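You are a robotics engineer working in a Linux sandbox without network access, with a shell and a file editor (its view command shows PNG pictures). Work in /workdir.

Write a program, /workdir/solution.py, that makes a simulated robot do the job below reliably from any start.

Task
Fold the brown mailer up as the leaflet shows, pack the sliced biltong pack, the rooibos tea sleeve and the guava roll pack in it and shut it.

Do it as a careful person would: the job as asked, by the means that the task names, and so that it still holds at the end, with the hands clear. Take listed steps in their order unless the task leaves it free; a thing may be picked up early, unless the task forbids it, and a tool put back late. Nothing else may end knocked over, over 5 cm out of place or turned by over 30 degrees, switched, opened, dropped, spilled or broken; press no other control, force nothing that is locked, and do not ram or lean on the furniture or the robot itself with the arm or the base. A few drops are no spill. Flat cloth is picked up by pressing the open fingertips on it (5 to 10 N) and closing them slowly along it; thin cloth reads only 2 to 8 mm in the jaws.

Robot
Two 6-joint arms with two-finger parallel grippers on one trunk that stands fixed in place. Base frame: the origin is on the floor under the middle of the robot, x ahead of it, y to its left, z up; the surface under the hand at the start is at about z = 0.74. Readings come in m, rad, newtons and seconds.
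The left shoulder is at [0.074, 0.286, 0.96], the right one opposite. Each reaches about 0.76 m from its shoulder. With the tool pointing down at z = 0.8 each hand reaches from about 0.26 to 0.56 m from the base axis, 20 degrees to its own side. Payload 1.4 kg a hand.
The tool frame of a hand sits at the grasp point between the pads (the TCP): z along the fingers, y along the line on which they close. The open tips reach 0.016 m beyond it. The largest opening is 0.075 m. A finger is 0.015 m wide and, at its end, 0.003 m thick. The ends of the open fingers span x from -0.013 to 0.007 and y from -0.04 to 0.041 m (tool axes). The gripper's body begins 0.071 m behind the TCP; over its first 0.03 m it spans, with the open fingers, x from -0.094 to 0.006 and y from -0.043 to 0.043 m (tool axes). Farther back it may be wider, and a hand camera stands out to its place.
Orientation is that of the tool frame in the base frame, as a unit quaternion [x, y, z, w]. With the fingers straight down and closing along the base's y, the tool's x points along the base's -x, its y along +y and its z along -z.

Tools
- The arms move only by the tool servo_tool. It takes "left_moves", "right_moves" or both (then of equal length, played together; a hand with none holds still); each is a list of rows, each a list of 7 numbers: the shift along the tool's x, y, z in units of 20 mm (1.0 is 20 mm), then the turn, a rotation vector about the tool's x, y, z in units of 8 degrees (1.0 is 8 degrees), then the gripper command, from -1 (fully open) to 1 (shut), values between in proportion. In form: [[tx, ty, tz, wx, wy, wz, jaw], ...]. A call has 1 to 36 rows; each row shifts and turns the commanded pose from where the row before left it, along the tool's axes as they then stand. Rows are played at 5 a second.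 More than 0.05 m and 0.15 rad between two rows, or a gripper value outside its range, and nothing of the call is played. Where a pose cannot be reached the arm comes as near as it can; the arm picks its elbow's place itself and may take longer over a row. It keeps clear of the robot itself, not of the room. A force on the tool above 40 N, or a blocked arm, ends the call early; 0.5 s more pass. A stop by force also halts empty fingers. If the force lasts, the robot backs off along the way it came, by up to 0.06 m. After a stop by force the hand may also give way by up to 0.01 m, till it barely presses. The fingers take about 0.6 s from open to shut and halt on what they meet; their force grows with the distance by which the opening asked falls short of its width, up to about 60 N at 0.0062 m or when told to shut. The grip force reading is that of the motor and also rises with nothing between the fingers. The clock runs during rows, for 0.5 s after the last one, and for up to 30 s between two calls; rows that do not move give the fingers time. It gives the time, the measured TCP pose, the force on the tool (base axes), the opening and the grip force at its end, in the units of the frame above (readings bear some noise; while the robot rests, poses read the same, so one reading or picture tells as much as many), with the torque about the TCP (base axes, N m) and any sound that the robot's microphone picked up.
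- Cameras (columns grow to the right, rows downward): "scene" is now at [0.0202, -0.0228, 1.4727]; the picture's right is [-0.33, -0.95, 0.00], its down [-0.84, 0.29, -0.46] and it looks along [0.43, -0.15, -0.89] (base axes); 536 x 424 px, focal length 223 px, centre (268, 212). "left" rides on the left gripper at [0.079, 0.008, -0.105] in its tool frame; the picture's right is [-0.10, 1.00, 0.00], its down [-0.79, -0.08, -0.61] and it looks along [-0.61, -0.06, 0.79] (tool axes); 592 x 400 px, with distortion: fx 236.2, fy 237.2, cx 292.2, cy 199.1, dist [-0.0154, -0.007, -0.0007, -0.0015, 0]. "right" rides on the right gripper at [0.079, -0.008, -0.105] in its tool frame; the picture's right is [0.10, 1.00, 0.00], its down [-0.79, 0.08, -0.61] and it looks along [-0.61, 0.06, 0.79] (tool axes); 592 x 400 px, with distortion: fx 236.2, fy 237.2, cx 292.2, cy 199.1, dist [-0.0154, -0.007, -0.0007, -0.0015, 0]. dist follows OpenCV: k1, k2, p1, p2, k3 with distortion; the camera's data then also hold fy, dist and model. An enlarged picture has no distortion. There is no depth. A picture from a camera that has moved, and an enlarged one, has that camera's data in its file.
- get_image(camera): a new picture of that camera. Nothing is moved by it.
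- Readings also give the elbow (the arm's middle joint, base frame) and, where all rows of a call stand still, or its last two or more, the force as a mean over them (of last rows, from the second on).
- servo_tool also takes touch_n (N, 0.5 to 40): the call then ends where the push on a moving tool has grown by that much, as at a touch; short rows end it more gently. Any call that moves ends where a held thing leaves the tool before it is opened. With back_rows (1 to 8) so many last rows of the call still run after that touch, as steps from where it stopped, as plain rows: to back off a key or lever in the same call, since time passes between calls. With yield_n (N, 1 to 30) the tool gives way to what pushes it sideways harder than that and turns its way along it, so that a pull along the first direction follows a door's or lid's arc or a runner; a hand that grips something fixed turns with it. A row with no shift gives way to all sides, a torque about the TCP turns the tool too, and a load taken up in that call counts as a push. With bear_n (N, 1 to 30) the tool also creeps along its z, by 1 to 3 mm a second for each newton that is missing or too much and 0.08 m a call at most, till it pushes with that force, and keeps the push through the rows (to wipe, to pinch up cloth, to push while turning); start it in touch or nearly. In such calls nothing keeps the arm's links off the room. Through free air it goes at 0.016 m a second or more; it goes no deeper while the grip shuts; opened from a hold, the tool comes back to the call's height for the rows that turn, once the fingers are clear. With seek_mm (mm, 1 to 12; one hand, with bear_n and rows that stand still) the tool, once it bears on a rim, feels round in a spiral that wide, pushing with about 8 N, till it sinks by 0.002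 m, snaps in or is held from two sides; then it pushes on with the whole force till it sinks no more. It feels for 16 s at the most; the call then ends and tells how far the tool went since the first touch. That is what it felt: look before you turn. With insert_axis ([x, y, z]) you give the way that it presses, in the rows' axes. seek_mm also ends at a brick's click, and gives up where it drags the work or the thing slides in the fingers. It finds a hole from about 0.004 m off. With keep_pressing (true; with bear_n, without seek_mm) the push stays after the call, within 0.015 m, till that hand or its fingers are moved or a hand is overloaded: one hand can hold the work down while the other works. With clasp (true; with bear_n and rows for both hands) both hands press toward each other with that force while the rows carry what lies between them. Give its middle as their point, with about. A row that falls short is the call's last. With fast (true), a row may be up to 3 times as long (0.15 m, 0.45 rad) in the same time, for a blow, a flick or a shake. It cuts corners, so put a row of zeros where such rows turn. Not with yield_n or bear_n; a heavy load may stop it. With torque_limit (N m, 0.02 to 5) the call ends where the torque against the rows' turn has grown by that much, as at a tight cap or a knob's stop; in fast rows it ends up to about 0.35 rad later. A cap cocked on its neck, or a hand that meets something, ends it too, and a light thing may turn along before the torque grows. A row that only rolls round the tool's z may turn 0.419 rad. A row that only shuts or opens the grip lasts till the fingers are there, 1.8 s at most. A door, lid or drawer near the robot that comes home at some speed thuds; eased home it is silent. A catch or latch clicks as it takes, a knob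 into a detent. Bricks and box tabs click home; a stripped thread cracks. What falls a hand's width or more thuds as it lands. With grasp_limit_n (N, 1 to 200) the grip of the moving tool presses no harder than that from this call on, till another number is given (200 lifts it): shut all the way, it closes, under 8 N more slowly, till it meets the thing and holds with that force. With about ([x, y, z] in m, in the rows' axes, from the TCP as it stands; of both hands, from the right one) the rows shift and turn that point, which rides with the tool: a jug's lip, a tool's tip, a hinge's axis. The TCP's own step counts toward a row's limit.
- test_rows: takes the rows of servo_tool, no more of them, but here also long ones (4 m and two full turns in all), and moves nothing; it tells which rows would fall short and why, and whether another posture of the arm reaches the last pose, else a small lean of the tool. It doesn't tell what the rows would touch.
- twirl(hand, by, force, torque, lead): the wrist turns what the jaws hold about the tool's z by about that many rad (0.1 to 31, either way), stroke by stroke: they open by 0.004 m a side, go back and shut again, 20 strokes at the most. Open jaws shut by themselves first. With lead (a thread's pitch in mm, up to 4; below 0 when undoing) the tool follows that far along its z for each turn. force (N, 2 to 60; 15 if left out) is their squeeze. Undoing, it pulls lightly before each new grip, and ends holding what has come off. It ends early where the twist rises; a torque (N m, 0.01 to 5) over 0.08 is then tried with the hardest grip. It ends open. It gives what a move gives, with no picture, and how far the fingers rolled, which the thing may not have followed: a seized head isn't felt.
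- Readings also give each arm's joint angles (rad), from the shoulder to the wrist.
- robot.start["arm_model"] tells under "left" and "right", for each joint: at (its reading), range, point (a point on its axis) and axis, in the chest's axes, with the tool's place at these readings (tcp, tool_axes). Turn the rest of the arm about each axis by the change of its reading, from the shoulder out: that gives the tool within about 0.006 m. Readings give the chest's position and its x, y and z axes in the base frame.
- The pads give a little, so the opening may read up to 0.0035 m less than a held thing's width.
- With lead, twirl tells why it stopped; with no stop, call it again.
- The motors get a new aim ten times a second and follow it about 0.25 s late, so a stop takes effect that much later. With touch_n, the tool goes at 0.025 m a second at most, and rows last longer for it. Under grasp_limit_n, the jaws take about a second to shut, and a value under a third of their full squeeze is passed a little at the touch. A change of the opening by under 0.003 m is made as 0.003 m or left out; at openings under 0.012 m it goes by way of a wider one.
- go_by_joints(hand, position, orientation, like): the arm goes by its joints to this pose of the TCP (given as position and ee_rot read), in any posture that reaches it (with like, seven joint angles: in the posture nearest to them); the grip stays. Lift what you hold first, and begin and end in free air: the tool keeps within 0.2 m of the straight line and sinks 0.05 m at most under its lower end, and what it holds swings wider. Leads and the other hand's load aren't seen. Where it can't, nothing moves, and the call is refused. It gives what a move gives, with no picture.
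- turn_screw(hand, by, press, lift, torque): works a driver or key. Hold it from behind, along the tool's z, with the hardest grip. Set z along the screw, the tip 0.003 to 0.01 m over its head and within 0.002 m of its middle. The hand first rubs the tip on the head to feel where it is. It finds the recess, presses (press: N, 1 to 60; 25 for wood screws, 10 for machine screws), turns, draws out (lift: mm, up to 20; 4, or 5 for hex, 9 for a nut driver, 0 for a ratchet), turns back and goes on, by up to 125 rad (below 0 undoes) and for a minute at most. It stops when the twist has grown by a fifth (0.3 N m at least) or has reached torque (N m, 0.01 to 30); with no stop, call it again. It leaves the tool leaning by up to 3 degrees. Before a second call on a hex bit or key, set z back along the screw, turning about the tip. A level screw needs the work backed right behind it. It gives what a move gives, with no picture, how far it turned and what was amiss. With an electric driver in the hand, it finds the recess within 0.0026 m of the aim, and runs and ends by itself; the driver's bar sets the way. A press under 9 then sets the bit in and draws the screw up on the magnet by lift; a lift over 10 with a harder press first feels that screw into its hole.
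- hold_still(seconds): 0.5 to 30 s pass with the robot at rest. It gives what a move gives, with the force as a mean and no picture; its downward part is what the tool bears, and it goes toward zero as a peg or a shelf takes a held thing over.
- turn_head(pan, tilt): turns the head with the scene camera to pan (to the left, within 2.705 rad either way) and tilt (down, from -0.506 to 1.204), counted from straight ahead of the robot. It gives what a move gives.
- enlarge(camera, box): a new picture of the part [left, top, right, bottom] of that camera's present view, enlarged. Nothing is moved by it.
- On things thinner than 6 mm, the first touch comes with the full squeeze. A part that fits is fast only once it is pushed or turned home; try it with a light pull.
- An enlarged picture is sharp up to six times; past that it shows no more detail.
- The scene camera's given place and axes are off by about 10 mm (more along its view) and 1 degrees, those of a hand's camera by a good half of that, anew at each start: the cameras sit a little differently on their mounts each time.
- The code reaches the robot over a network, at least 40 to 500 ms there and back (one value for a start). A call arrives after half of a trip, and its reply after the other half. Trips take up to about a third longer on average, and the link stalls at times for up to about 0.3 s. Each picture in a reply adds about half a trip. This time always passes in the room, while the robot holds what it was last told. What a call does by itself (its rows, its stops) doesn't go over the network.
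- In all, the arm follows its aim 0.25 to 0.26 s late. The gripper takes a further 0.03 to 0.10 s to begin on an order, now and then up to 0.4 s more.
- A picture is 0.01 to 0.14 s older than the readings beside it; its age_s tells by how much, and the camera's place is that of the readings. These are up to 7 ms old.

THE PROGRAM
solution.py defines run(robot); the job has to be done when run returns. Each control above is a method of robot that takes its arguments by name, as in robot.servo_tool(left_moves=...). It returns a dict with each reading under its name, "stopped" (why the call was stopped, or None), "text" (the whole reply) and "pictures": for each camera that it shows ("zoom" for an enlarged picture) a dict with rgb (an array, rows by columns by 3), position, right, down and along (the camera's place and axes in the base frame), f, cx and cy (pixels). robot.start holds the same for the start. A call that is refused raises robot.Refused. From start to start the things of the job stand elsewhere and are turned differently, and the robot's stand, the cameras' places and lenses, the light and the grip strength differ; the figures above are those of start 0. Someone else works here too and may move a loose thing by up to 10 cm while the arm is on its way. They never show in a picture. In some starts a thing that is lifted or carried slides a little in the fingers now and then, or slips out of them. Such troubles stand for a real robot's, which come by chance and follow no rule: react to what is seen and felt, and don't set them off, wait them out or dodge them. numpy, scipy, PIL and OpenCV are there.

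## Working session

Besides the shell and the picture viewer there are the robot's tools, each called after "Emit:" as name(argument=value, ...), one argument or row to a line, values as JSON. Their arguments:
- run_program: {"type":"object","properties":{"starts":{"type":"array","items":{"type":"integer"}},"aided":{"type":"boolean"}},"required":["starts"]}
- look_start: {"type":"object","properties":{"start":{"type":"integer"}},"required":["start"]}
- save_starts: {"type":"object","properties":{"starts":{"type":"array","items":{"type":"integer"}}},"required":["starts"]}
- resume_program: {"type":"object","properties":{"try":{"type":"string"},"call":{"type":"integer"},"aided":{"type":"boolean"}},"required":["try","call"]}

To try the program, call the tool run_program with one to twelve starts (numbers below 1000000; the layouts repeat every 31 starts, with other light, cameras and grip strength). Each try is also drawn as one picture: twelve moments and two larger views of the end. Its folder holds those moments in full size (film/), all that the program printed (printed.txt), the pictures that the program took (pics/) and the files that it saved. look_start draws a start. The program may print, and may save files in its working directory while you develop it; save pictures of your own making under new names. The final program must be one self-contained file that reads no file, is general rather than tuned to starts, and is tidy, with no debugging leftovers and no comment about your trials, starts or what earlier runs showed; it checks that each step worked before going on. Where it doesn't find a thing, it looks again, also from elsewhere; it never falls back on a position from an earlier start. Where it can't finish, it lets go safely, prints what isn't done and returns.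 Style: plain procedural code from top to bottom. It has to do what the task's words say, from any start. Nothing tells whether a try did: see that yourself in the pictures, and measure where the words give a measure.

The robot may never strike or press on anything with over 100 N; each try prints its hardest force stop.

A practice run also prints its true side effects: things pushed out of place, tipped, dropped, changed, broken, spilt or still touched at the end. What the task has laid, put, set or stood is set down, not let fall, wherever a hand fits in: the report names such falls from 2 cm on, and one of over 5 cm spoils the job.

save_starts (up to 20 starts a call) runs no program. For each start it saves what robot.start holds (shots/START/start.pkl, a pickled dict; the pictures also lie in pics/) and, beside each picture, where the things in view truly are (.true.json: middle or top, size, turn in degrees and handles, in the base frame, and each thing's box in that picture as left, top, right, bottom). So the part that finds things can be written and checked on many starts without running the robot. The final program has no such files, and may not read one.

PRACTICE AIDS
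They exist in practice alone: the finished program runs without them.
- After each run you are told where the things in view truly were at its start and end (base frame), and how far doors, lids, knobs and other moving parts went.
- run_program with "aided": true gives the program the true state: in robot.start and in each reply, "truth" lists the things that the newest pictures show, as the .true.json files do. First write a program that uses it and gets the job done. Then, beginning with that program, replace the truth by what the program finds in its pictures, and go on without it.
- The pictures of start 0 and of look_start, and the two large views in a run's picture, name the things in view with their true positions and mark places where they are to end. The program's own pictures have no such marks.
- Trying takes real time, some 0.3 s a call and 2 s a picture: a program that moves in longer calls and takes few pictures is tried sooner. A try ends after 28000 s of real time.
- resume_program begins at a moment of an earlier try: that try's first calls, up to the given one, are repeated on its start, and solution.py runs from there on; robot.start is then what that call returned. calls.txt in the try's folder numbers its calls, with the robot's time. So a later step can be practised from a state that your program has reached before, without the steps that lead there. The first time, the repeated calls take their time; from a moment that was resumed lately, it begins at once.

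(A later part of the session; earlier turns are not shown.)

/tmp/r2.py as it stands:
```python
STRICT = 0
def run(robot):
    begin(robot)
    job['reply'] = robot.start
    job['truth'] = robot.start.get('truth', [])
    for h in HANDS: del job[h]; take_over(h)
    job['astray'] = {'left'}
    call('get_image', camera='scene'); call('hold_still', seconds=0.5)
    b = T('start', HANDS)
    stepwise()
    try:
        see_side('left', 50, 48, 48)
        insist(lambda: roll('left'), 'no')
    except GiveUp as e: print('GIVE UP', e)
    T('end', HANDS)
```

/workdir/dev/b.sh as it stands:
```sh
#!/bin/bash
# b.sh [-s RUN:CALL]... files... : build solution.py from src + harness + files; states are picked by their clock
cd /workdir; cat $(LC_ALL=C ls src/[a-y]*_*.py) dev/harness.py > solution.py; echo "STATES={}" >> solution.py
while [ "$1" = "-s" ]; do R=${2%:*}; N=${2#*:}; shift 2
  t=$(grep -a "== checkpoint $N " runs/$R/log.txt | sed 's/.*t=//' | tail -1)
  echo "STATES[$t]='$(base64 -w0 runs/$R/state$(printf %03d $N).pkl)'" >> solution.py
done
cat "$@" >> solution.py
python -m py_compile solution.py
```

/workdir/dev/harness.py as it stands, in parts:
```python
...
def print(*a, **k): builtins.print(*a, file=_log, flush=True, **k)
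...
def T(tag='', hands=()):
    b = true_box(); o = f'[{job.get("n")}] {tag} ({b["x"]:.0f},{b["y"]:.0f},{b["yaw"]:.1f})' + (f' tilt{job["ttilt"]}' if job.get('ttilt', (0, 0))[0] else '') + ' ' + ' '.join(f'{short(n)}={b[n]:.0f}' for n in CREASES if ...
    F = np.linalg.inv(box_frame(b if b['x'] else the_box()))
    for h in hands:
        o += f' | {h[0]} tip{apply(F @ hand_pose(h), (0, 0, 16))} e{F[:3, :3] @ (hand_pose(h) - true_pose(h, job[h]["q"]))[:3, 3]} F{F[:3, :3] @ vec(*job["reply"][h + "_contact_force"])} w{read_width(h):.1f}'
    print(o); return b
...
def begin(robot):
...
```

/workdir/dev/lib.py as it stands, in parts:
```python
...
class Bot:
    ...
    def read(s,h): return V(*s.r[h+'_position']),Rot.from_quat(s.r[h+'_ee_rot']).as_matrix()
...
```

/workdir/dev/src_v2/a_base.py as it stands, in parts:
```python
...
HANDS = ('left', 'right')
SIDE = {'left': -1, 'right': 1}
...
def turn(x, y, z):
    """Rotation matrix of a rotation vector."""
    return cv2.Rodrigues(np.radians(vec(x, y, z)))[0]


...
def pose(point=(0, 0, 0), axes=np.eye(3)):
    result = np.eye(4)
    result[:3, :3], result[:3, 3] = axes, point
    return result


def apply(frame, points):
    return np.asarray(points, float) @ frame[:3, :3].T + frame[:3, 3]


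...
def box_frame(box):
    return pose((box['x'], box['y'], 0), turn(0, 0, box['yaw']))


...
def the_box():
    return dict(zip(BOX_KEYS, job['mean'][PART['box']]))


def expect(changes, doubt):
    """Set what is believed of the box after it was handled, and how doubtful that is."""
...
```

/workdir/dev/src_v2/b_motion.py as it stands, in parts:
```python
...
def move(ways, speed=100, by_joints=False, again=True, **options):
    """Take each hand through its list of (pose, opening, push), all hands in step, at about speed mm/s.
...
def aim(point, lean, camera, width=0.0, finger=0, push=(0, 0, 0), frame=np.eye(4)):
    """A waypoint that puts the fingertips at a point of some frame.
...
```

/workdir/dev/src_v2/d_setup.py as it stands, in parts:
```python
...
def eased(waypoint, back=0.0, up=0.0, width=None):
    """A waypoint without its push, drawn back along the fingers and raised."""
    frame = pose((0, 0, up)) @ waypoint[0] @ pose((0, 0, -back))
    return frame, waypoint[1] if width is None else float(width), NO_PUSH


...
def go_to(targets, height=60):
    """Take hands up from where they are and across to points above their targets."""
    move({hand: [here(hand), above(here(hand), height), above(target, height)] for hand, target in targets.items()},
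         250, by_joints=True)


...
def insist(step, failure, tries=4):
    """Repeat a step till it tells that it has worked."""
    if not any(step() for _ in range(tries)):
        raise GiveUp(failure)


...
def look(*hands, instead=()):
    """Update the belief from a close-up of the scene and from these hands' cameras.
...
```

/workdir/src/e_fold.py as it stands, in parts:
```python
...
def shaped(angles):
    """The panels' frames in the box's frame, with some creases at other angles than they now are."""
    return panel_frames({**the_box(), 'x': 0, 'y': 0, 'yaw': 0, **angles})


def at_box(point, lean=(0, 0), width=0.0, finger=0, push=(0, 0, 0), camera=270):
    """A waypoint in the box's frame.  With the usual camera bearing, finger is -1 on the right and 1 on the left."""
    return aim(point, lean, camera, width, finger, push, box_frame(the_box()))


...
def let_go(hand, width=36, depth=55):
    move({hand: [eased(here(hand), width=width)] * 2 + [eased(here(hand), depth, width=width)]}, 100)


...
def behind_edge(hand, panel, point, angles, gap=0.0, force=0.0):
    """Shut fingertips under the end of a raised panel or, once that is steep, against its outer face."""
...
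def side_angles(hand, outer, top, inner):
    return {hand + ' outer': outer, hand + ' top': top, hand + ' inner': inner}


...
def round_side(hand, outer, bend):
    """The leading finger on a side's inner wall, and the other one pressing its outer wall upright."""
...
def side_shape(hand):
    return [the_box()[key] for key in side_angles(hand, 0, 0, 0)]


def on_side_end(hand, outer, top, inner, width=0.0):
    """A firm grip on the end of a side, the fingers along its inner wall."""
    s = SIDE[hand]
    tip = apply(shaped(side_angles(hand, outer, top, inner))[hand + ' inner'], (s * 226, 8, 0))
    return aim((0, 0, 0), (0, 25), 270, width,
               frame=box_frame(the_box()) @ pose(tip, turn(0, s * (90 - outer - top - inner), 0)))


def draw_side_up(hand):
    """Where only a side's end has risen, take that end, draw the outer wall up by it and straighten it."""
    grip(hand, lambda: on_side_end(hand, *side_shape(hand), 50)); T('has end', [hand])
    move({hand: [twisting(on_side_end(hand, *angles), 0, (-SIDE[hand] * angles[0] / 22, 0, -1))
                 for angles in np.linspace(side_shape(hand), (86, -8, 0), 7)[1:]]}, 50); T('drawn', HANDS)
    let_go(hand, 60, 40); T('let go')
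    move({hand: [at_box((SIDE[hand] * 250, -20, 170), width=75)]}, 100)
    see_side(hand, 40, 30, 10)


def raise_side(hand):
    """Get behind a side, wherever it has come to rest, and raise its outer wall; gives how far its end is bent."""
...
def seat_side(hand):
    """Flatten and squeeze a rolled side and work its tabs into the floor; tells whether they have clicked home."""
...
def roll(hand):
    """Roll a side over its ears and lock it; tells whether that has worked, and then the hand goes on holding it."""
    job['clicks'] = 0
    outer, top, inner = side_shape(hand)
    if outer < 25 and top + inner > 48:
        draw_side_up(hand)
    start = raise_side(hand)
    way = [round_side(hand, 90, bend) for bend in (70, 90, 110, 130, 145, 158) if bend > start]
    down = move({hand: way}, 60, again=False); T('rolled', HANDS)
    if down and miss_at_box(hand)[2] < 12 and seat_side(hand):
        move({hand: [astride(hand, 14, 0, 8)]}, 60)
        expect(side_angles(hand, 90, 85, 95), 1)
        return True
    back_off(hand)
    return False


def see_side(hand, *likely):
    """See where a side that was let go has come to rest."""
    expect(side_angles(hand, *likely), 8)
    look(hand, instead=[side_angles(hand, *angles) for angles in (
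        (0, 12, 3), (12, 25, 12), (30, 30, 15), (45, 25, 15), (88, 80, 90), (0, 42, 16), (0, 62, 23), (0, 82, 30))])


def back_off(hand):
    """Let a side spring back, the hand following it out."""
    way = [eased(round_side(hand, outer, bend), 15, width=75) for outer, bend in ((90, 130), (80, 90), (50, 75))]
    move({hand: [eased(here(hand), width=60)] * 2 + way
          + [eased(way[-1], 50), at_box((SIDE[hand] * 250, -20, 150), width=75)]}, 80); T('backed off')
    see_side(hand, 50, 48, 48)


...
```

Emit:
resume_program(
  try="112_start338",
  call=215,
  aided=true,
)

```text
start 338: the program ran to its end; ended at 475 s after 55 calls; force stops 0; side effects: home parcel right side is still touched; home parcel right inner is still touched; home parcel left side is still touched; home parcel left inner is still touched; home parcel right roll is still touched; home parcel left roll is still touched; picture: runs/117_start338/film.png
truly, at the start (base frame, m): brown mailer middle [0.298, 0.025, 0.741], turned -99.0 degrees; sliced biltong pack middle [0.547, 0.372, 0.748], turned 175.0 degrees; brown mailer inside top [0.302, 0.024, 0.743], turned -99.0 degrees; rooibos tea sleeve middle [0.553, -0.378, 0.749], turned 57.0 degrees; guava roll pack middle [0.405, -0.347, 0.748], turned 118.0 degrees; brown mailer left outer wall middle [0.319, 0.163, 0.741], turned to 0.0 degrees (shut 90.0, open 0.0); brown mailer left wall top middle [0.326, 0.203, 0.741], turned to 0.0 degrees (shut 90.0, open 0.0); brown mailer right back ear middle [0.374, -0.116, 0.741], turned to 0.0 degrees (shut 90.0, open 0.0); brown mailer right wall top middle [0.27, -0.153, 0.741], turned to 0.0 degrees (shut 90.0, open 0.0); brown mailer right inner wall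 middle [0.264, -0.191, 0.741], turned to 0.0 degrees (shut 90.0, open 0.0); brown mailer left front ear middle [0.222, 0.166, 0.741], turned to -0.0 degrees (shut 90.0, open 0.0); brown mailer left back ear middle [0.413, 0.136, 0.741], turned to 0.0 degrees (shut 90.0, open 0.0); brown mailer right outer wall middle [0.276, -0.113, 0.741], turned to -0.0 degrees (shut 90.0, open 0.0); brown mailer left inner wall middle [0.332, 0.242, 0.741], turned to 0.0 degrees (shut 90.0, open 0.0); brown mailer right lid wing middle [0.472, -0.123, 0.741], turned to 0.0 degrees (shut 90.0, open 0.0); brown mailer front wall middle [0.201, 0.04, 0.741], turned to 0.0 degrees (shut 90.0, open 0.0)
truly, at the end (base frame, m): brown mailer middle [0.41, 0.002, 0.742], turned -91.0 degrees; sliced biltong pack middle [0.531, 0.481, 0.748], turned 177.0 degrees; brown mailer inside top [0.414, 0.002, 0.743], turned -91.0 degrees; rooibos tea sleeve middle [0.553, -0.378, 0.749], turned 57.0 degrees; guava roll pack middle [0.405, -0.347, 0.748], turned 118.0 degrees; brown mailer left outer wall middle [0.411, 0.105, 0.778], turned to 89.7 degrees (shut 90.0, open 0.0); brown mailer right outer wall middle [0.409, -0.102, 0.778], turned to 89.7 degrees (shut 90.0, open 0.0); brown mailer right inner wall middle [0.409, -0.095, 0.779], turned to 91.6 degrees (shut 90.0, open 0.0); brown mailer left inner wall middle [0.411, 0.099, 0.779], turned to 97.7 degrees (shut 90.0, open 0.0); brown mailer right back ear middle [0.444, -0.099, 0.777], turned to 89.6 degrees (shut 90.0, open 0.0); brown mailer left back ear middle [0.445, 0.102, 0.777], turned to 89.6 degrees (shut 90.0, open 0.0); brown mailer left front ear middle [0.377, 0.102, 0.777], turned to 89.6 degrees (shut 90.0, open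 0.0); brown mailer right front ear middle [0.375, -0.098, 0.777], turned to 89.6 degrees (shut 90.0, open 0.0); brown mailer right wall top middle [0.409, -0.098, 0.815], turned to 88.7 degrees (shut 90.0, open 0.0); brown mailer left wall top middle [0.411, 0.102, 0.815], turned to 82.6 degrees (shut 90.0, open 0.0); brown mailer back wall middle [0.472, 0.001, 0.778], turned to 88.9 degrees (shut 90.0, open 0.0)
truly, parts that move: brown mailer left outer wall turns from 90 (shut) to 0 (open) degrees: 0 at the start, 0 to 90 on the way, 89.7 at the end; brown mailer left wall top turns from 90 (shut) to 0 (open) degrees: 0 at the start, -5.5 to 99.1 on the way, 82.6 at the end; brown mailer right back ear turns from 90 (shut) to 0 (open) degrees: 0 at the start, 0 to 90 on the way, 89.6 at the end; brown mailer right wall top turns from 90 (shut) to 0 (open) degrees: 0 at the start, 0 to 88.7 on the way, 88.7 at the end; brown mailer right inner wall turns from 90 (shut) to 0 (open) degrees: 0 at the start, 0 to 92.4 on the way, 91.6 at the end; brown mailer left front ear turns from 90 (shut) to 0 (open) degrees: -0 at the start, -0 to 94.4 on the way, 89.6 at the end; brown mailer left back ear turns from 90 (shut) to 0 (open) degrees: 0 at the start, 0 to 90 on the way, 89.6 at the end; brown mailer right outer wall turns from 90 (shut) to 0 (open) degrees: -0 at the start, -0 to 90.3 on the way, 89.7 at the end
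```

```bash
cd /workdir && sed -E 's/ (front|back|Lfe|Lbe|Ro|Rt|Ri|Rfe|Rbe)=[-0-9]+//g' runs/117_start338/log.txt | cut -c1-170 | head -48
```

```text
[200] start (407,5,-89.3) Lt=71 Li=9 | l tip[-248.8  -28.1  149.5] e[0.  0.3 0.2] F[-1.  -1.5  0.1] w74.7 | r tip[99.4  5.6 19.9] e[ 0.1 -0.  -0. ] F[ 1.  -0.8  9.3] w9.4
  look [4, 96, 140, 41, -59, 130, 216, 179] card 716 bare 0.035
  obs[203] s ok 648/1477 cam[-0.  0. -0. -0.  0.  0.] box[4.2 2.9 0.8] Lo=0 Lt=61 Li=18
  obs[203] l ok 438/799 cam[ 0.6  0.6  0.1  0.2 -0.3  0.4] box[-0.2 -0.1  0.1] Lt=65 Li=14
  ERR  [-7.5  1.8 -0.1] lid:-12/-0 Lt:65/71 Li:14/9 Rt:84/88 Ri:97/92
   settle [ 3.  -1.2  0.4 -0.1 -0.3 -0. ]
[209] pinched (408,5,-89.5) Lt=69 Li=10 | l tip[-186.2   -0.5   50.4] e[ 1.5 -1.8 -0.9] F[-0.6 -0.7  1.5] w2.1
[209] has end (408,5,-89.5) Lt=69 Li=10 | l tip[-186.2   -0.5   50.4] e[ 1.5 -1.8 -0.9] F[-0.6 -0.7  1.5] w2.1
[210] .0 (407,5,-89.0) tilt(1, 2) Lo=10 Lt=61 Li=8 | l tip[-184.4    1.    66.3] e[ 1.5 -0.8 -2.6] F[-0.8  0.3 -2. ] w2.0
[211] .1 (408,5,-89.0) tilt(1, 2) Lo=22 Lt=51 Li=5 | l tip[-179.4    0.    81.8] e[-0.2 -0.7 -3.8] F[-1.4  1.  -2.8] w2.0
[212] .2 (407,5,-89.0) tilt(1, 3) Lo=33 Lt=43 Li=3 | l tip[-171.2    0.7   95.7] e[-2.6 -1.  -4.5] F[-1.7  0.8 -2.6] w2.0
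[213] .3 (408,5,-89.0) tilt(1, 3) Lo=45 Lt=33 | l tip[-159.8    0.   108.1] e[-4.9 -0.5 -3.6] F[-3.1  1.3 -1.8] w2.1
[214] .4 (407,5,-89.0) Lo=62 Lt=19 | l tip[-143.2    0.   115.4] e[-4.7 -1.4 -4. ] F[-3.8 -0.4 -0.1] w2.1
[215] .5 (407,4,-89.0) Lo=85 Lt=-6 | l tip[-118.6   -0.9  122.3] e[ 2.7 -2.2 -0.6] F[-3.8 -2.1 -0.4] w2.1
[215] drawn (407,4,-89.0) Lo=85 Lt=-6 | l tip[-118.6   -0.9  122.3] e[ 2.7 -2.2 -0.6] F[-3.8 -2.1 -0.4] w2.1 | r tip[99.   5.5 20.2] e[0.8 0.3 0.4] F[-0.  -1.1  9.2] w9.4
[216] let go (407,4,-89.3) Lo=85 Lt=38 Li=10
  look [-335, -242, -40, -17, -184, -216, -109, -96] card 713 bare 0.040
  obs[220] s ok 742/1463 cam[ 0. -0.  0.  0.  0.  0.] box[ 0.   1.5 -0.2] Lo=39 Lt=35 Li=12
  obs[220] l ok 366/745 cam[ 0.5  0.2  0.4 -0.  -0.1 -0. ] box[-0.1 -0.1  0.1] Lt=32 Li=14
  ERR  [-7.5  4.2 -0.3] lid:-11/-0 Lo:39/85 Lt:32/38 Li:14/10 Rt:84/88 Ri:97/92
[223] .0 (408,4,-89.4) Lo=38 Lt=38 Li=10 | l tip[-199.3    1.3   89. ] e[-0.9 -2.7 -1.7] F[-0.2 -1.3  0.6] w22.1
[224] .1 (408,4,-89.0) Lo=42 Lt=48 Li=10 | l tip[-174.4    1.3   91.2] e[ 1.7 -3.8 -3.2] F[-0.8 -1.6  0.6] w50.1
[225] .2 (408,4,-89.0) Lo=52 Lt=55 Li=10 | l tip[-155.1    1.8   91.7] e[ 1.1 -3.  -2. ] F[-0.7  1.5  0.5] w74.5
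[226] .3 (408,4,-89.0) Lo=61 Lt=63 Li=11 | l tip[-125.7    0.5   91.1] e[ 1.1 -4.1 -3.8] F[-1.  -1.9  1.2] w74.5
[227] .4 (408,4,-90.0) Lo=66 Lt=72 Li=12 | l tip[-102.8   -3.1   84.9] e[-0.5 -5.6 -5.1] F[-1.1 -1.7  0.6] w74.5
[227] raised (408,4,-90.0) Lo=66 Lt=72 Li=12 | l tip[-102.8   -3.1   84.9] e[-0.5 -5.6 -5.1] F[-1.1 -1.7  0.6] w74.5
[228] .0 (408,4,-90.0) Lo=82 Lt=77 Li=13 | l tip[-83.1  -3.1  65.8] e[-3.6 -7.6 -9.8] F[-2.6 -1.1  3.6] w74.6
[229] .1 (408,4,-90.0) Lo=88 Lt=85 Li=14 | l tip[-79.1  -2.5  55.9] e[-0.3 -7.  -5.6] F[-1.5 -0.9  1.9] w67.3
[230] .2 (408,4,-90.0) Lo=90 Lt=99 Li=20 | l tip[-81.1  -2.   46.5] e[ 0.2 -6.6 -4.5] F[-4.3 -1.9  3.2] w53.6
[231] .3 (408,3,-89.7) Lo=90 Lt=99 Li=38 | l tip[-84.9  -0.1  38.5] e[ 1.1 -5.1 -2.1] F[-3.  -1.4  1.6] w43.6
[232] .4 (409,3,-90.0) Lo=90 Lt=99 Li=53 | l tip[-88.9  -1.3  30. ] e[ 1.6 -5.  -4. ] F[ 0.1 -1.2  3. ] w35.2
  ![233] stopped in row 1 (left hand): the held thing left the tool; the commanded pose is now the measured one []
[236] .5 (410,2,-90.4) Lo=89 Lt=93 Li=70 | l tip[-93.3  -2.1  24.9] e[ 2.9 -4.1 -4.1] F[0.2 0.4 3.4] w25.7
[236] rolled (410,2,-90.4) Lo=89 Lt=93 Li=70 | l tip[-93.3  -2.1  24.9] e[ 2.9 -4.1 -4.1] F[0.2 0.4 3.4] w25.7 | r tip[97.9  5.6 21.7] e[1.7 0.9 1.8] F[ 1.7 -0.9  1.9] w9
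[237] .0 (410,2,-90.2) Lo=89 Lt=92 Li=61 | l tip[-87.9   3.1  23.7] e[ 2.7 -3.3 -1.2] F[-0.8 -0.5  1.5] w40.3
[238] .1 (409,2,-90.6) Lo=89 Lt=98 Li=56 | l tip[-89.2   1.9  17.7] e[ 1.5 -4.8  5.9] F[-0.5 -4.1 17.9] w40.4
[239] .2 (409,2,-90.6) Lo=89 Lt=98 Li=57 | l tip[-89.3   0.2  15.4] e[ 1.3 -6.4  3.7] F[ 1.2 -2.6 25. ] w40.3
[240] .3 (409,2,-90.6) Lo=89 Lt=98 Li=57 | l tip[-89.4   0.   15.2] e[ 1.2 -6.6  3.5] F[ 0.5 -3.  24.6] w40.3
[241] .4 (409,2,-90.6) Lo=89 Lt=98 Li=57 | l tip[-89.5   0.1  15.3] e[ 1.2 -6.6  3.5] F[ 1.5 -4.1 25.9] w40.3
[241] flat (409,2,-90.6) Lo=89 Lt=98 Li=57 | l tip[-89.5   0.1  15.3] e[ 1.2 -6.6  3.5] F[ 1.5 -4.1 25.9] w40.3
  ![242] stopped in row 5 (left hand): the held thing left the tool; the commanded pose is now the measured one []
[246] squeezed (410,1,-90.5) Lo=90 Lt=74 Li=106 | l tip[-103.5    4.1   23.7] e[ 3.3 -1.6 -0.2] F[ 0.9 -0.2 -0.6] w8.6
  ![247] None ['heard: click, click']
[248] .0 (410,2,-90.6) Lo=90 Lt=82 Li=98 | l tip[-102.2    4.7   19.7] e[ 3.6 -0.9  7.7] F[-1.3 -4.  18.7] w8.8
[249] .1 (410,2,-90.6) Lo=90 Lt=82 Li=98 | l tip[-104.5   -0.8   12.6] e[ 1.4 -6.2  0.8] F[-0.4 -3.8 26.3] w8.8
[250] .2 (410,2,-90.6) Lo=90 Lt=83 Li=98 | l tip[-104.6   -1.    12.4] e[ 1.3 -6.5  0.6] F[ 0.5 -2.5 25.8] w8.8
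[251] .3 (410,2,-90.6) Lo=90 Lt=83 Li=98 | l tip[-104.6   -1.    12.4] e[ 1.3 -6.5  0.6] F[ 0.  -3.2 27. ] w8.8
[252] .4 (410,2,-90.6) Lo=90 Lt=83 Li=98 | l tip[-104.6   -1.    12.4] e[ 1.3 -6.5  0.6] F[-0.2 -3.4 26.8] w8.8
```

```bash
cd /workdir && sed -i "/^    stepwise()/d" /tmp/r2.py; dev/b.sh -s 114_start338:198 /tmp/r2.py
```

```text
(no output)
```

Emit:
resume_program(
  try="112_start338",
  call=229,
  aided=true,
)

```text
start 338: the program ran to its end; ended at 490 s after 29 calls; force stops 1, the hardest at 45 N; side effects: home parcel right side is still touched; home parcel right inner is still touched; home parcel left side is still touched; home parcel left inner is still touched; home parcel right roll is still touched; home parcel left roll is still touched; picture: runs/118_start338/film.png
truly, at the start (base frame, m): brown mailer middle [0.298, 0.025, 0.741], turned -99.0 degrees; sliced biltong pack middle [0.547, 0.372, 0.748], turned 175.0 degrees; brown mailer inside top [0.302, 0.024, 0.743], turned -99.0 degrees; rooibos tea sleeve middle [0.553, -0.378, 0.749], turned 57.0 degrees; guava roll pack middle [0.405, -0.347, 0.748], turned 118.0 degrees; brown mailer left outer wall middle [0.319, 0.163, 0.741], turned to 0.0 degrees (shut 90.0, open 0.0); brown mailer left wall top middle [0.326, 0.203, 0.741], turned to 0.0 degrees (shut 90.0, open 0.0); brown mailer right back ear middle [0.374, -0.116, 0.741], turned to 0.0 degrees (shut 90.0, open 0.0); brown mailer right wall top middle [0.27, -0.153, 0.741], turned to 0.0 degrees (shut 90.0, open 0.0); brown mailer right inner wall middle [0.264, -0.191, 0.741], turned to 0.0 degrees (shut 90.0, open 0.0); brown mailer left front ear middle [0.222, 0.166, 0.741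], turned to -0.0 degrees (shut 90.0, open 0.0); brown mailer left back ear middle [0.413, 0.136, 0.741], turned to 0.0 degrees (shut 90.0, open 0.0); brown mailer right outer wall middle [0.276, -0.113, 0.741], turned to -0.0 degrees (shut 90.0, open 0.0); brown mailer left inner wall middle [0.332, 0.242, 0.741], turned to 0.0 degrees (shut 90.0, open 0.0); brown mailer right lid wing middle [0.472, -0.123, 0.741], turned to 0.0 degrees (shut 90.0, open 0.0); brown mailer front wall middle [0.201, 0.04, 0.741], turned to 0.0 degrees (shut 90.0, open 0.0)
truly, at the end (base frame, m): brown mailer middle [0.41, 0.002, 0.741], turned -91.0 degrees; sliced biltong pack middle [0.531, 0.481, 0.748], turned 177.0 degrees; brown mailer inside top [0.414, 0.002, 0.743], turned -91.0 degrees; rooibos tea sleeve middle [0.553, -0.378, 0.749], turned 57.0 degrees; guava roll pack middle [0.405, -0.347, 0.748], turned 118.0 degrees; brown mailer right outer wall middle [0.408, -0.101, 0.778], turned to 89.7 degrees (shut 90.0, open 0.0); brown mailer right inner wall middle [0.408, -0.095, 0.779], turned to 91.5 degrees (shut 90.0, open 0.0); brown mailer left outer wall middle [0.413, 0.106, 0.778], turned to 89.7 degrees (shut 90.0, open 0.0); brown mailer left inner wall middle [0.413, 0.099, 0.779], turned to 95.8 degrees (shut 90.0, open 0.0); brown mailer left back ear middle [0.447, 0.102, 0.777], turned to 89.6 degrees (shut 90.0, open 0.0); brown mailer right back ear middle [0.443, -0.099, 0.777], turned to 89.6 degrees (shut 90.0, open 0.0); brown mailer right front ear middle [0.374, -0.097, 0.777], turned to 89.6 degrees (shut 90.0, open 0.0); brown mailer right wall top middle [0.408, -0.098, 0.815], turned to 88.8 degrees (shut 90.0, open 0.0); brown mailer left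 front ear middle [0.379, 0.103, 0.777], turned to 89.6 degrees (shut 90.0, open 0.0); brown mailer left wall top middle [0.413, 0.102, 0.815], turned to 84.5 degrees (shut 90.0, open 0.0); brown mailer back wall middle [0.473, 0.001, 0.778], turned to 89.1 degrees (shut 90.0, open 0.0)
truly, parts that move: brown mailer left outer wall turns from 90 (shut) to 0 (open) degrees: 0 at the start, -0.2 to 89.9 on the way, 89.7 at the end; brown mailer left wall top turns from 90 (shut) to 0 (open) degrees: 0 at the start, -4.7 to 132.1 on the way, 84.5 at the end; brown mailer right back ear turns from 90 (shut) to 0 (open) degrees: 0 at the start, 0 to 89.6 on the way, 89.6 at the end; brown mailer right wall top turns from 90 (shut) to 0 (open) degrees: 0 at the start, 0 to 88.8 on the way, 88.8 at the end; brown mailer right inner wall turns from 90 (shut) to 0 (open) degrees: 0 at the start, 0 to 92.2 on the way, 91.5 at the end; brown mailer left front ear turns from 90 (shut) to 0 (open) degrees: -0 at the start, -0 to 97.1 on the way, 89.6 at the end; brown mailer left back ear turns from 90 (shut) to 0 (open) degrees: 0 at the start, 0 to 97.1 on the way, 89.6 at the end; brown mailer right outer wall turns from 90 (shut) to 0 (open) degrees: -0 at the start, -0 to 90 on the way, 89.7 at the end
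```

```bash
cd /workdir && sed -E 's/ (front|back|Lfe|Lbe|Ro|Rt|Ri|Rfe|Rbe)=[-0-9]+//g' runs/118_start338/log.txt | cut -c1-170 | head -48
cat > /tmp/r3.py <<'E'
STRICT = 0
def spoil(hand, to):
    def behind(bend, gap=0.0, force=0.0):
        return behind_edge(hand, hand + ' inner', (250, 8), side_angles(hand, 0, bend * 0.85, bend * 0.15), gap, force)
    go_to({hand: eased(behind(15, 12), 15)}, 100)
    move({hand: [eased(behind(15, 12), 5), behind(15, 12)] + [behind(b, 0, 0.5) for b in np.linspace(15, to, 9)]}, 70); T('spoilt', [hand])
    move({hand: [eased(behind(to - 40, 10), up=40), at_box((SIDE[hand] * 250, -20, 170), width=75)]}, 100)
    see_side(hand, 50, 48, 48); T('seen')
def run(robot):
    begin(robot)
    try:
        spoil('right', 105)
        insist(lambda: roll('right'), 'no right')
        let_go('left'); expect({'lid': -3}, 4); look('left')
        spoil('left', 145)
        insist(lambda: roll('left'), 'no left')
    except GiveUp as e: print('GIVE UP', e)
    T('end', HANDS)
E
dev/b.sh -s 113_start338:193 /tmp/r3.py; grep -n " 36[3-6]\.[0-9] s" runs/113_start338/calls.txt; wc -l runs/113_start338/calls.txt
```

```text
[200] start (409,4,-90.5) Lt=71 Li=9 | l tip[-252.8  -34.1  149. ] e[0.2 0.  0.3] F[-1.1 -1.7  0.1] w75.0 | r tip[98.6  5.4 20.1] e[-0.1  0.   0. ] F[1.1 0.  9.1] w9.4
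  look [-24, 84, 149, 44, -59, 106, 198, 159] card 713 bare 0.038
  obs[203] s ok 661/1464 cam[ 0.   0.1 -0.  -0.   0.   0. ] box[ 5.9  0.3 -0.4] Lo=1 Lt=59 Li=19
  obs[203] l ok 406/748 cam[ 0.6  0.1  0.   0.  -0.2  0.2] box[-0.2  0.   0.1] Lt=61 Li=16
  ERR  [-7.8  0.3  0.1] lid:-12/-0 Lt:61/71 Li:16/9 Rt:84/88 Ri:97/92
[208] pinched (409,4,-90.5) Lt=67 Li=10 | l tip[-188.4   -1.5   49.4] e[ 0.2 -1.6 -1.3] F[ 0.  -1.7  0.8] w2.1
[208] has end (409,4,-90.5) Lt=67 Li=10 | l tip[-188.4   -1.5   49.4] e[ 0.2 -1.6 -1.3] F[ 0.  -1.7  0.8] w2.1
[209] drawn (409,4,-91.0) Lo=87 Lt=-5 Li=-5 | l tip[-114.5   -2.5  121.8] e[ 4.2 -1.6 -1.2] F[-3.1 -2.   1.3] w2.0 | r tip[99.6  6.3 20. ] e[ 1.   0.  -0.1] F[0.3 0.  8.5
[210] let go (409,4,-90.6) Lo=87 Lt=38 Li=6
  look [-335, -243, -41, -26, -189, -217, -110, -105] card 716 bare 0.026
  obs[214] s ok 710/1459 cam[ 0. -0.  0.  0.  0.  0.] box[ 0.5  3.  -0.4] Lo=40 Lt=34 Li=10
  obs[214] l ok 356/748 cam[ 0.6  0.2  0.4  0.  -0.1 -0. ] box[-0.1 -0.1  0.1] Lt=32 Li=12
  ERR  [-7.3  3.1 -0.3] lid:-12/-0 Lo:40/87 Lt:32/38 Li:12/6 Rt:84/88 Ri:97/92
[217] raised (409,4,-91.0) Lo=69 Lt=70 Li=9 | l tip[-104.2   -0.5   86.1] e[-1.6 -4.7 -5.2] F[-2.  -0.3  0.3] w74.0
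[218] rolled (410,2,-91.4) Lo=89 Lt=98 Li=64 | l tip[-93.3   0.2  26.7] e[ 1.6 -4.4 -2.3] F[-2.4 -2.6  4.9] w25.4 | r tip[98.7  6.  20. ] e[ 2.   0.  -0.1] F[0.7 0.4 9.5]
[219] flat (410,2,-91.3) Lo=89 Lt=98 Li=57 | l tip[-89.4   1.3  14.1] e[ 0.  -7.3  2.4] F[-0.2 -3.5 27. ] w39.6
  ![220] stopped in row 5 (left hand): the held thing left the tool; the commanded pose is now the measured one []
[224] squeezed (412,2,-91.4) Lo=90 Lt=72 Li=109 | l tip[-102.7    5.4   24. ] e[ 1.8 -1.2  0. ] F[ 0.9  0.3 -0.3] w8.5
  ![225] None ['heard: click, click']
[226] slid (410,2,-91.4) Lo=90 Lt=84 Li=96 | l tip[-104.4    2.    12.6] e[ 0.2 -6.5  0.8] F[ 0.3 -2.7 27.2] w9.2
[227] end (410,2,-91.4) Lo=90 Lt=84 Li=96 | l tip[-102.7    7.7   20.1] e[ 2.  -1.1  6.2] F[-2.5 -4.8 13. ] w9.2 | r tip[98.2  7.1 21.5] e[1.5 1.2 1.4] F[ 0.5 -0.7  1.5] 
190:190 363.9 s servo_tool
191:191 364.0 s enlarge
192:192 365.4 s hold_still
193:193 365.4 s get_image
238 runs/113_start338/calls.txt
```

Emit:
resume_program(
  try="113_start338",
  call=193,
  aided=true,
)

```text
start 338: the program ran to its end; ended at 530 s after 89 calls; force stops 0; side effects: home parcel right side is still touched; home parcel right inner is still touched; home parcel left side is still touched; home parcel left inner is still touched; home parcel right roll is still touched; home parcel left roll is still touched; picture: runs/119_start338/film.png
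truly, at the start (base frame, m): brown mailer middle [0.298, 0.025, 0.741], turned -99.0 degrees; sliced biltong pack middle [0.547, 0.372, 0.748], turned 175.0 degrees; brown mailer inside top [0.302, 0.024, 0.743], turned -99.0 degrees; rooibos tea sleeve middle [0.553, -0.378, 0.749], turned 57.0 degrees; guava roll pack middle [0.405, -0.347, 0.748], turned 118.0 degrees; brown mailer left outer wall middle [0.319, 0.163, 0.741], turned to 0.0 degrees (shut 90.0, open 0.0); brown mailer left wall top middle [0.326, 0.203, 0.741], turned to 0.0 degrees (shut 90.0, open 0.0); brown mailer right back ear middle [0.374, -0.116, 0.741], turned to 0.0 degrees (shut 90.0, open 0.0); brown mailer right wall top middle [0.27, -0.153, 0.741], turned to 0.0 degrees (shut 90.0, open 0.0); brown mailer right inner wall middle [0.264, -0.191, 0.741], turned to 0.0 degrees (shut 90.0, open 0.0); brown mailer left front ear middle [0.222, 0.166, 0.741], turned to -0.0 degrees (shut 90.0, open 0.0); brown mailer left back ear middle [0.413, 0.136, 0.741], turned to 0.0 degrees (shut 90.0, open 0.0); brown mailer right outer wall middle [0.276, -0.113, 0.741], turned to -0.0 degrees (shut 90.0, open 0.0); brown mailer left inner wall middle [0.332, 0.242, 0.741], turned to 0.0 degrees (shut 90.0, open 0.0); brown mailer right lid wing middle [0.472, -0.123, 0.741], turned to 0.0 degrees (shut 90.0, open 0.0); brown mailer front wall middle [0.201, 0.04, 0.741], turned to 0.0 degrees (shut 90.0, open 0.0)
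truly, at the end (base frame, m): brown mailer middle [0.43, 0.01, 0.741], turned -83.0 degrees; sliced biltong pack middle [0.547, 0.372, 0.748], turned 175.0 degrees; brown mailer inside top [0.434, 0.01, 0.743], turned -83.0 degrees; rooibos tea sleeve middle [0.553, -0.378, 0.749], turned 57.0 degrees; guava roll pack middle [0.411, -0.374, 0.748], turned 118.0 degrees; brown mailer left outer wall middle [0.417, 0.113, 0.778], turned to 89.7 degrees (shut 90.0, open 0.0); brown mailer left inner wall middle [0.418, 0.106, 0.78], turned to 99.2 degrees (shut 90.0, open 0.0); brown mailer right inner wall middle [0.442, -0.086, 0.778], turned to 88.8 degrees (shut 90.0, open 0.0); brown mailer right outer wall middle [0.443, -0.093, 0.778], turned to 90.0 degrees (shut 90.0, open 0.0); brown mailer right back ear middle [0.477, -0.085, 0.777], turned to 89.6 degrees (shut 90.0, open 0.0); brown mailer left back ear middle [0.452, 0.114, 0.777], turned to 89.6 degrees (shut 90.0, open 0.0); brown mailer left front ear middle [0.385, 0.105, 0.776], turned to 89.6 degrees (shut 90.0, open 0.0); brown mailer right front ear middle [0.409, -0.093, 0.776], turned to 89.6 degrees (shut 90.0, open 0.0); brown mailer left wall top middle [0.418, 0.109, 0.815], turned to 81.1 degrees (shut 90.0, open 0.0); brown mailer right wall top middle [0.442, -0.089, 0.814], turned to 91.6 degrees (shut 90.0, open 0.0); brown mailer back wall middle [0.492, 0.018, 0.778], turned to 89.1 degrees (shut 90.0, open 0.0)
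truly, parts that move: brown mailer left outer wall turns from 90 (shut) to 0 (open) degrees: 0 at the start, 0 to 90.1 on the way, 89.7 at the end; brown mailer left wall top turns from 90 (shut) to 0 (open) degrees: 0 at the start, -9.6 to 123.8 on the way, 81.1 at the end; brown mailer right back ear turns from 90 (shut) to 0 (open) degrees: 0 at the start, 0 to 172 on the way, 89.6 at the end; brown mailer right wall top turns from 90 (shut) to 0 (open) degrees: 0 at the start, 0 to 157.4 on the way, 91.6 at the end; brown mailer right inner wall turns from 90 (shut) to 0 (open) degrees: 0 at the start, -29.2 to 110.5 on the way, 88.8 at the end; brown mailer left front ear turns from 90 (shut) to 0 (open) degrees: -0 at the start, -77.6 to 172 on the way, 89.6 at the end; brown mailer left back ear turns from 90 (shut) to 0 (open) degrees: 0 at the start, 0 to 172 on the way, 89.6 at the end; brown mailer right outer wall turns from 90 (shut) to 0 (open) degrees: -0 at the start, -1.4 to 90.2 on the way, 90 at the end
```

```bash
cd /workdir && sed -E 's/ (front|back|Lfe|Lbe|Rfe|Rbe)=[-0-9]+//g' runs/119_start338/log.txt | cut -c1-190 | head -70
```

```text
[195] spoilt (407,-7,-87.8) lid=-13 Lt=12 Li=5 Lw=-2 Ro=7 Rt=73 Ri=13 | r tip[173.9   1.5  60.6] e[8.1 2.1 1.2] F[ 2.2 -1.8  2.1] w0.0
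  look [345, 285, 121, 32, -54, 284, 193, 156] card 904 bare 0.005
  obs[199] s ok 1112/1517 cam[-0. -0. -0.  0.  0. -0.] box[-0.6  0.5 -0.4] Lt=13 Li=3 Ro=-1 Rt=24 Ri=12
  obs[199] r ok 539/1105 cam[ 0.7 -0.4  0.4  0.1 -0.1 -0.2] box[-0.1  0.1 -0. ] Lt=13 Li=3 Rt=26 Ri=11
  ERR  [-8.2  2.  -0. ] Lfe:95/102 Ro:-1/7 Rt:26/73 Ri:11/2
[199] seen (406,-7,-88.4) lid=-13 Lt=12 Li=5 Lw=-2 Ro=7 Rt=73 Ri=2
[202] raised (405,-6,-89.0) lid=-13 Lt=12 Li=5 Lw=-2 Ro=21 Rt=104 Ri=12 | r tip[106.2   4.9  88.8] e[ 6.  -1.  -3.6] F[1.9 0.1 1.4] w74.2
[203] rolled (405,-6,-88.8) lid=-13 Lt=12 Li=5 Lw=-2 Rt=157 Ri=10 | l tip[-103.8   30.6   28.7] e[ 2.8 -0.5 -1.1] F[ 0.8 -0.6 13.3] w2.0 | r tip[84.4  1.3 25.5] e[-4.  -5.9 -3.4] F[ 0.3 -1.1
[204] flat (405,-6,-88.8) lid=-13 Lt=12 Li=5 Lw=-2 Rt=155 Ri=21 | r tip[86.7  7.1 10.6] e[ 3.6 -4.2 -1.2] F[-1.2  0.2 20.3] w39.6
[206] squeezed (409,-8,-86.7) lid=-13 Lt=12 Li=5 Lw=-3 Rt=108 Ri=71 | r tip[96.2  8.4 27.7] e[-0.2  4.   3.5] F[-1.7  2.8  0.4] w2.2
[207] backed off (409,-8,-87.0) lid=-12 Lt=12 Li=5 Lw=-3 Rt=108 Ri=35
  look [-120, -34, 43, 12, -92, -12, 82, 124] card 818 bare 0.010
  obs[210] s ok 1016/1390 cam[ 0.  0.  0. -0. -0. -0.] box[ 2.8 -1.   1.2] Lt=13 Li=3 Ro=3 Rt=96 Ri=32
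  obs[210] r ok 452/969 cam[ 0.7 -0.6  0.6  0.  -0.2 -0.2] box[-0.2  0.1 -0. ] Lt=13 Li=4 Rt=96 Ri=32
  ERR  [-8.5  2.2 -0.2] Lfe:95/102 Ro:3/-1 Rt:96/108 Rbe:87/93
  ![211] stopped in row 6 (right hand): the arm was blocked (forearm on the other arm); the commanded pose is now the measured one ['right hand out of reach, approached as far as the arm can
  ![214] None ['right hand out of reach, approached as far as the arm can: row 3 (row 3: the arm would meet the other arm; short by 0.009 m and 0.035 rad)', 'the right forearm leant on somet
  ![216] None ['right hand out of reach, approached as far as the arm can: row 1 (row 1: the arm would meet the other arm; short by 0.022 m and 0.035 rad)', 'the right forearm leant on somet
  ![218] None ['the right forearm leant on something, up to 25 N']
[219] pinched (411,-8,-86.1) lid=-12 Lt=12 Li=5 Lw=-5 Ro=3 Rt=88 Ri=41 | r tip[144.9  -4.6  46.7] e[0.6 0.5 1.7] F[-0.  -0.4  3.5] w2.1
[219] has end (411,-8,-86.1) lid=-12 Lt=12 Li=5 Lw=-5 Ro=3 Rt=88 Ri=41 | r tip[144.9  -4.6  46.7] e[0.6 0.5 1.7] F[-0.  -0.4  3.5] w2.1
[220] drawn (408,-6,-87.5) lid=-12 Lt=12 Li=5 Lw=-2 Ro=84 Rt=24 Ri=-29 | l tip[-103.6   31.8   29.1] e[ 2.2  1.  -0.8] F[-1.  -1.3 13.4] w2.0 | r tip[114.2  -4.  124.6] e[-3.8 -4.7  1.8] F[1
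[221] let go (408,-6,-87.4) lid=-12 Lt=12 Li=5 Lw=-2 Ro=84 Rt=61
  look [-267, -187, -21, 7, -128, -161, -71, -28] card 832 bare 0.025
  obs[225] s ok 912/1401 cam[ 0. -0.  0.  0. -0.  0.] box[ 0.2  1.6 -0.3] Lt=13 Li=4 Ro=37 Rt=39 Ri=22
  obs[225] r ok 378/897 cam[ 0.5  0.2  0.4  0.2 -0.1 -0. ] box[-0.1 -0.  -0. ] Lt=13 Li=4 Rt=36 Ri=25
  ERR  [-8.4  1.7 -0.3] lid:-13/-8 Lfe:95/101 Ro:37/84 Rt:36/61 Ri:25/-0 Rfe:94/89 Rbe:87/77
[228] raised (417,4,-85.0) lid=-8 Lt=12 Li=5 Lw=-3 Ro=52 Rt=86 Ri=7 | r tip[115.8   0.   82.5] e[18.7  8.4  2.8] F[ 9.2 -6.7 10.9] w73.8
[229] rolled (427,15,-82.0) lid=-8 Lt=12 Li=5 Lw=-2 Ro=57 Rt=95 Ri=18 | l tip[-101.3   29.6   28.7] e[-15.9  10.2  -1.3] F[-5.6  0.8 13.8] w2.2 | r tip[93.3 24.  76.2] e[-12.8  45.4  44.7] F
[230] backed off (426,14,-82.6) lid=-8 Lt=12 Li=5 Lw=-2 Ro=57 Rt=67 Ri=2
  look [-388, -305, -132, -50, -70, -280, -187, -146] card 752 bare 0.110
  obs[233] s ok 725/1377 cam[ 0. -0. -0.  0.  0.  0.] box[17.2 19.5  4.7] Lt=12 Li=4 Ro=31 Rt=48 Ri=48
  obs[233] r BAD 331/902 cam[ 0.4 -0.4  0.8  0.1 -0.2 -0.2] box[-0.1  0.1 -0. ] Lt=12 Li=4 Rt=50 Ri=48
  ERR  [-8.2  1.2 -0.5] lid:-13/-8 Lfe:95/101 Ro:31/57 Rt:48/67 Ri:48/2 Rfe:94/139 Rbe:87/139
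[236] raised (426,14,-83.0) lid=-8 Lt=12 Li=5 Lw=-2 Ro=81 Rt=89 Ri=8 | r tip[78.  -0.8 59.4] e[  5.3  -6.6 -11.7] F[ 2.2 -1.  -0.9] w72.2
  ![237] stopped in row 11 (right hand): the held thing left the tool; the commanded pose is now the measured one []
[240] rolled (427,15,-82.7) lid=-8 Lt=12 Li=5 Ro=89 Rt=98 Ri=64 | l tip[-100.5   29.7   29. ] e[-14.9  11.4  -1.1] F[-4.   2.2 11.2] w2.1 | r tip[89.4 -0.3 28.8] e[ 0.7 -4.7 -0.2] F[ 2.6 -4.
[241] flat (427,15,-82.7) lid=-8 Lt=12 Li=5 Ro=89 Rt=98 Ri=57 | r tip[85.5  0.7 14.9] e[ 2.2 -7.6  3.1] F[-0.1 -2.1 25. ] w39.8
  ![242] stopped in row 5 (right hand): the held thing left the tool; the commanded pose is now the measured one []
[246] squeezed (428,13,-82.5) lid=-8 Lt=12 Li=5 Lw=-2 Ro=90 Rt=70 Ri=110 | r tip[98.3  6.7 23.8] e[ 1.9 -0.7 -0.2] F[-1.5  1.5 -0.5] w8.5
  ![248] None ['heard: click, click']
[248] slid (428,13,-82.5) lid=-8 Lt=12 Li=5 Lw=-2 Ro=90 Rt=91 Ri=90 | r tip[99.7  3.8 14.6] e[ 3.3 -3.5  2.7] F[ 0.1 -2.9 26.3] w9.4
  look [] card 584 bare 0.001
  obs[253] s ok 838/1128 cam[-0.   0.1 -0.  -0.  -0.   0. ] box[ 0.6 -0.8  1.3] lid=-6 Lt=12 Li=4
  obs[253] l ok 485/699 cam[-0.5  0.3 -0.4 -0.  -0.1 -0.1] box[ 0.1 -0.1  0. ] Lt=12 Li=4
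  ERR  [-7.5  1.4  0.1] Lfe:95/102 Rt:85/91 Ri:95/89
[255] spoilt (427,13,-82.0) lid=-2 Lo=5 Lt=124 Li=16 Lw=-3 Ro=90 Rt=91 Ri=89 | l tip[-142.4    0.5   39.5] e[-6.7  1.7 -1. ] F[-3.5 -3.1  1.5] w0.0
  look [87, 186, 133, 42, -61, 222, 208, 179] card 743 bare 0.023
  obs[259] s ok 973/1504 cam[-0. -0. -0.  0. -0. -0.] box[ 0.6 -0.6 -0.4] Lo=-1 Lt=49 Li=18
  obs[259] l ok 501/696 cam[ 0.4 -0.5  0.  -0.2 -0.3 -0.1] box[-0.1  0.1  0. ] Lt=50 Li=18
  ERR  [-8.   0.9 -0. ] lid:-6/-2 Lo:-1/5 Lt:50/124 Li:18/7 Lfe:95/102 Rt:85/91 Ri:95/89
[259] seen (427,13,-81.9) lid=-2 Lo=5 Lt=124 Li=7 Ro=90 Rt=91 Ri=89
[263] pinched (427,13,-81.6) lid=-2 Lt=58 Li=8 Ro=90 Rt=91 Ri=89 | l tip[-198.7   -1.    45.6] e[ 1.  -2.1  0.4] F[-0.  -2.1  1.3] w2.1
[263] has end (427,13,-81.6) lid=-2 Lt=58 Li=8 Ro=90 Rt=91 Ri=89 | l tip[-198.7   -1.    45.6] e[ 1.  -2.1  0.4] F[-0.  -2.1  1.3] w2.1
[264] drawn (427,13,-82.0) lid=-2 Lo=89 Lt=-10 Li=-2 Ro=90 Rt=91 Ri=89 | l tip[-115.6   -2.   122.2] e[ 4.8 -1.9 -0.8] F[-3.6 -2.   0.8] w2.0 | r tip[97.7  7.7 20. ] e[ 1.1 -0.   5.9] F[ 0.4
[265] let go (427,13,-81.6) lid=-2 Lo=89 Lt=28 Li=6 Ro=90 Rt=92 Ri=89
  look [-319, -222, -9, -48, -184, -196, -95, -99] card 717 bare 0.002
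  obs[269] s ok 944/1491 cam[ 0. -0. -0.  0.  0.  0.] box[ 0.2  0.6 -0.2] Lo=38 Lt=29 Li=6
  obs[269] l ok 404/605 cam[ 0.3 -0.1  0.3  0.  -0.3 -0.1] box[-0.1 -0.   0.1] Lt=31 Li=3
  ERR  [-8.   1.6 -0.4] lid:-6/-2 Lo:38/89 Lfe:95/102 Rt:85/92 Ri:95/89
[272] raised (427,13,-82.0) lid=-2 Lo=80 Lt=48 Li=8 Ro=90 Rt=92 Ri=89 | l tip[-109.4   -1.3   93.1] e[ 0.7 -5.3 -3.4] F[-1.9 -1.   0.6] w73.6
[273] rolled (429,11,-82.4) lid=-2 Lo=90 Lt=98 Li=63 Ro=90 Rt=92 Ri=89 | l tip[-94.1   1.9  28.8] e[ 0.9 -1.9 -0.2] F[-2.7 -1.7  4.2] w26.1 | r tip[96.9  7.  20. ] e[2.5 0.3 5.9] F[ 1.2 -0.7
[274] flat (429,11,-82.5) lid=-2 Lo=89 Lt=98 Li=57 Ro=90 Rt=92 Ri=89 | l tip[-89.1   0.6  14.9] e[ 0.2 -6.8  3.2] F[ 0.3 -2.7 27. ] w39.9
  ![275] stopped in row 5 (left hand): the held thing left the tool; the commanded pose is now the measured one []
[279] squeezed (430,10,-82.7) lid=-2 Lo=90 Lt=70 Li=110 Ro=90 Rt=92 Ri=89 | l tip[-103.7    7.    24.9] e[2.  0.5 0.9] F[ 0.9  0.6 -0.4] w8.5
  ![281] None ['heard: click, click']
[281] slid (430,10,-82.7) lid=-2 Lo=90 Lt=81 Li=99 Ro=90 Rt=92 Ri=89 | l tip[-105.9    0.8   13.2] e[-0.2 -5.4  1.4] F[-0.  -2.7 25.8] w9.1
[282] end (430,10,-82.7) lid=-2 Lo=90 Lt=81 Li=99 Ro=90 Rt=92 Ri=89 | l tip[-103.8    6.    20.4] e[ 1.9 -0.4  6.4] F[-0.7 -3.8 13.2] w9.1 | r tip[97.1  7.4 19.9] e[3.8 1.1 5.8] F[ 1.2 -3.6 
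```

```bash
cd /workdir && python - <<'E'
p='src/e_fold.py'; s=open(p).read()
old=s[s.index('def on_side_end'):s.index('def draw_side_up')]
new='''def on_side_end(hand, outer, top, inner, width=0.0):
    """A firm grip on the end of a side, the fingers along its inner wall but never leaning over the box."""
    s, lean = SIDE[hand], 90 - outer - top - inner
    tip = apply(shaped(side_angles(hand, outer, top, inner))[hand + ' inner'], (s * 226, 8, 0))
    return aim((0, 0, 0), (0, 25), 270, width * np.interp(lean, (-40, 0, 50), (1.5, 1.2, 1)),
               frame=box_frame(the_box()) @ pose(tip, turn(0, s * max(lean, 0), 0)))


'''
s=s.replace(old,new)
s=s.replace("on_side_end(hand, *side_shape(hand), 50)","on_side_end(hand, *side_shape(hand), 38)")
s=s.replace("if outer < 25 and top + inner > 48:","if outer < 25 and top + inner > 30:")
open(p,'w').write(s)
E
cat > /tmp/r3.py <<'E'
STRICT = 0
def spoil(hand, to):
    def behind(bend, gap=0.0, force=0.0):
        return behind_edge(hand, hand + ' inner', (250, 8), side_angles(hand, 0, bend * 0.85, bend * 0.15), gap, force)
    go_to({hand: eased(behind(15, 12), 15)}, 100)
    move({hand: [eased(behind(15, 12), 5), behind(15, 12)] + [behind(b, 0, 0.5) for b in np.linspace(15, to, 9)]}, 70); T('spoilt', [hand])
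    move({hand: [eased(behind(to - 40, 10), up=40), at_box((SIDE[hand] * 250, -20, 170), width=75)]}, 100)
    see_side(hand, 50, 48, 48); T('seen')
def spoil_hard(hand):
    spoil(hand, 105); raise_side(hand)
    move({hand: [round_side(hand, 90, bend) for bend in (70, 90, 110, 130, 145, 158)]}, 60, again=False); seat_side(hand); back_off(hand)
def run(robot):
    begin(robot)
    try:
        FIRST('right')
        insist(lambda: roll('right'), 'no right')
        let_go('left'); expect({'lid': -3}, 4); look('left')
        SECOND('left')
        insist(lambda: roll('left'), 'no left')
    except GiveUp as e: print('GIVE UP', e)
    T('end', HANDS)
FIRST, SECOND = spoil_hard, lambda hand: spoil(hand, 100)
E
dev/b.sh -s 113_start338:193 /tmp/r3.py
```

```text
(no output)
```

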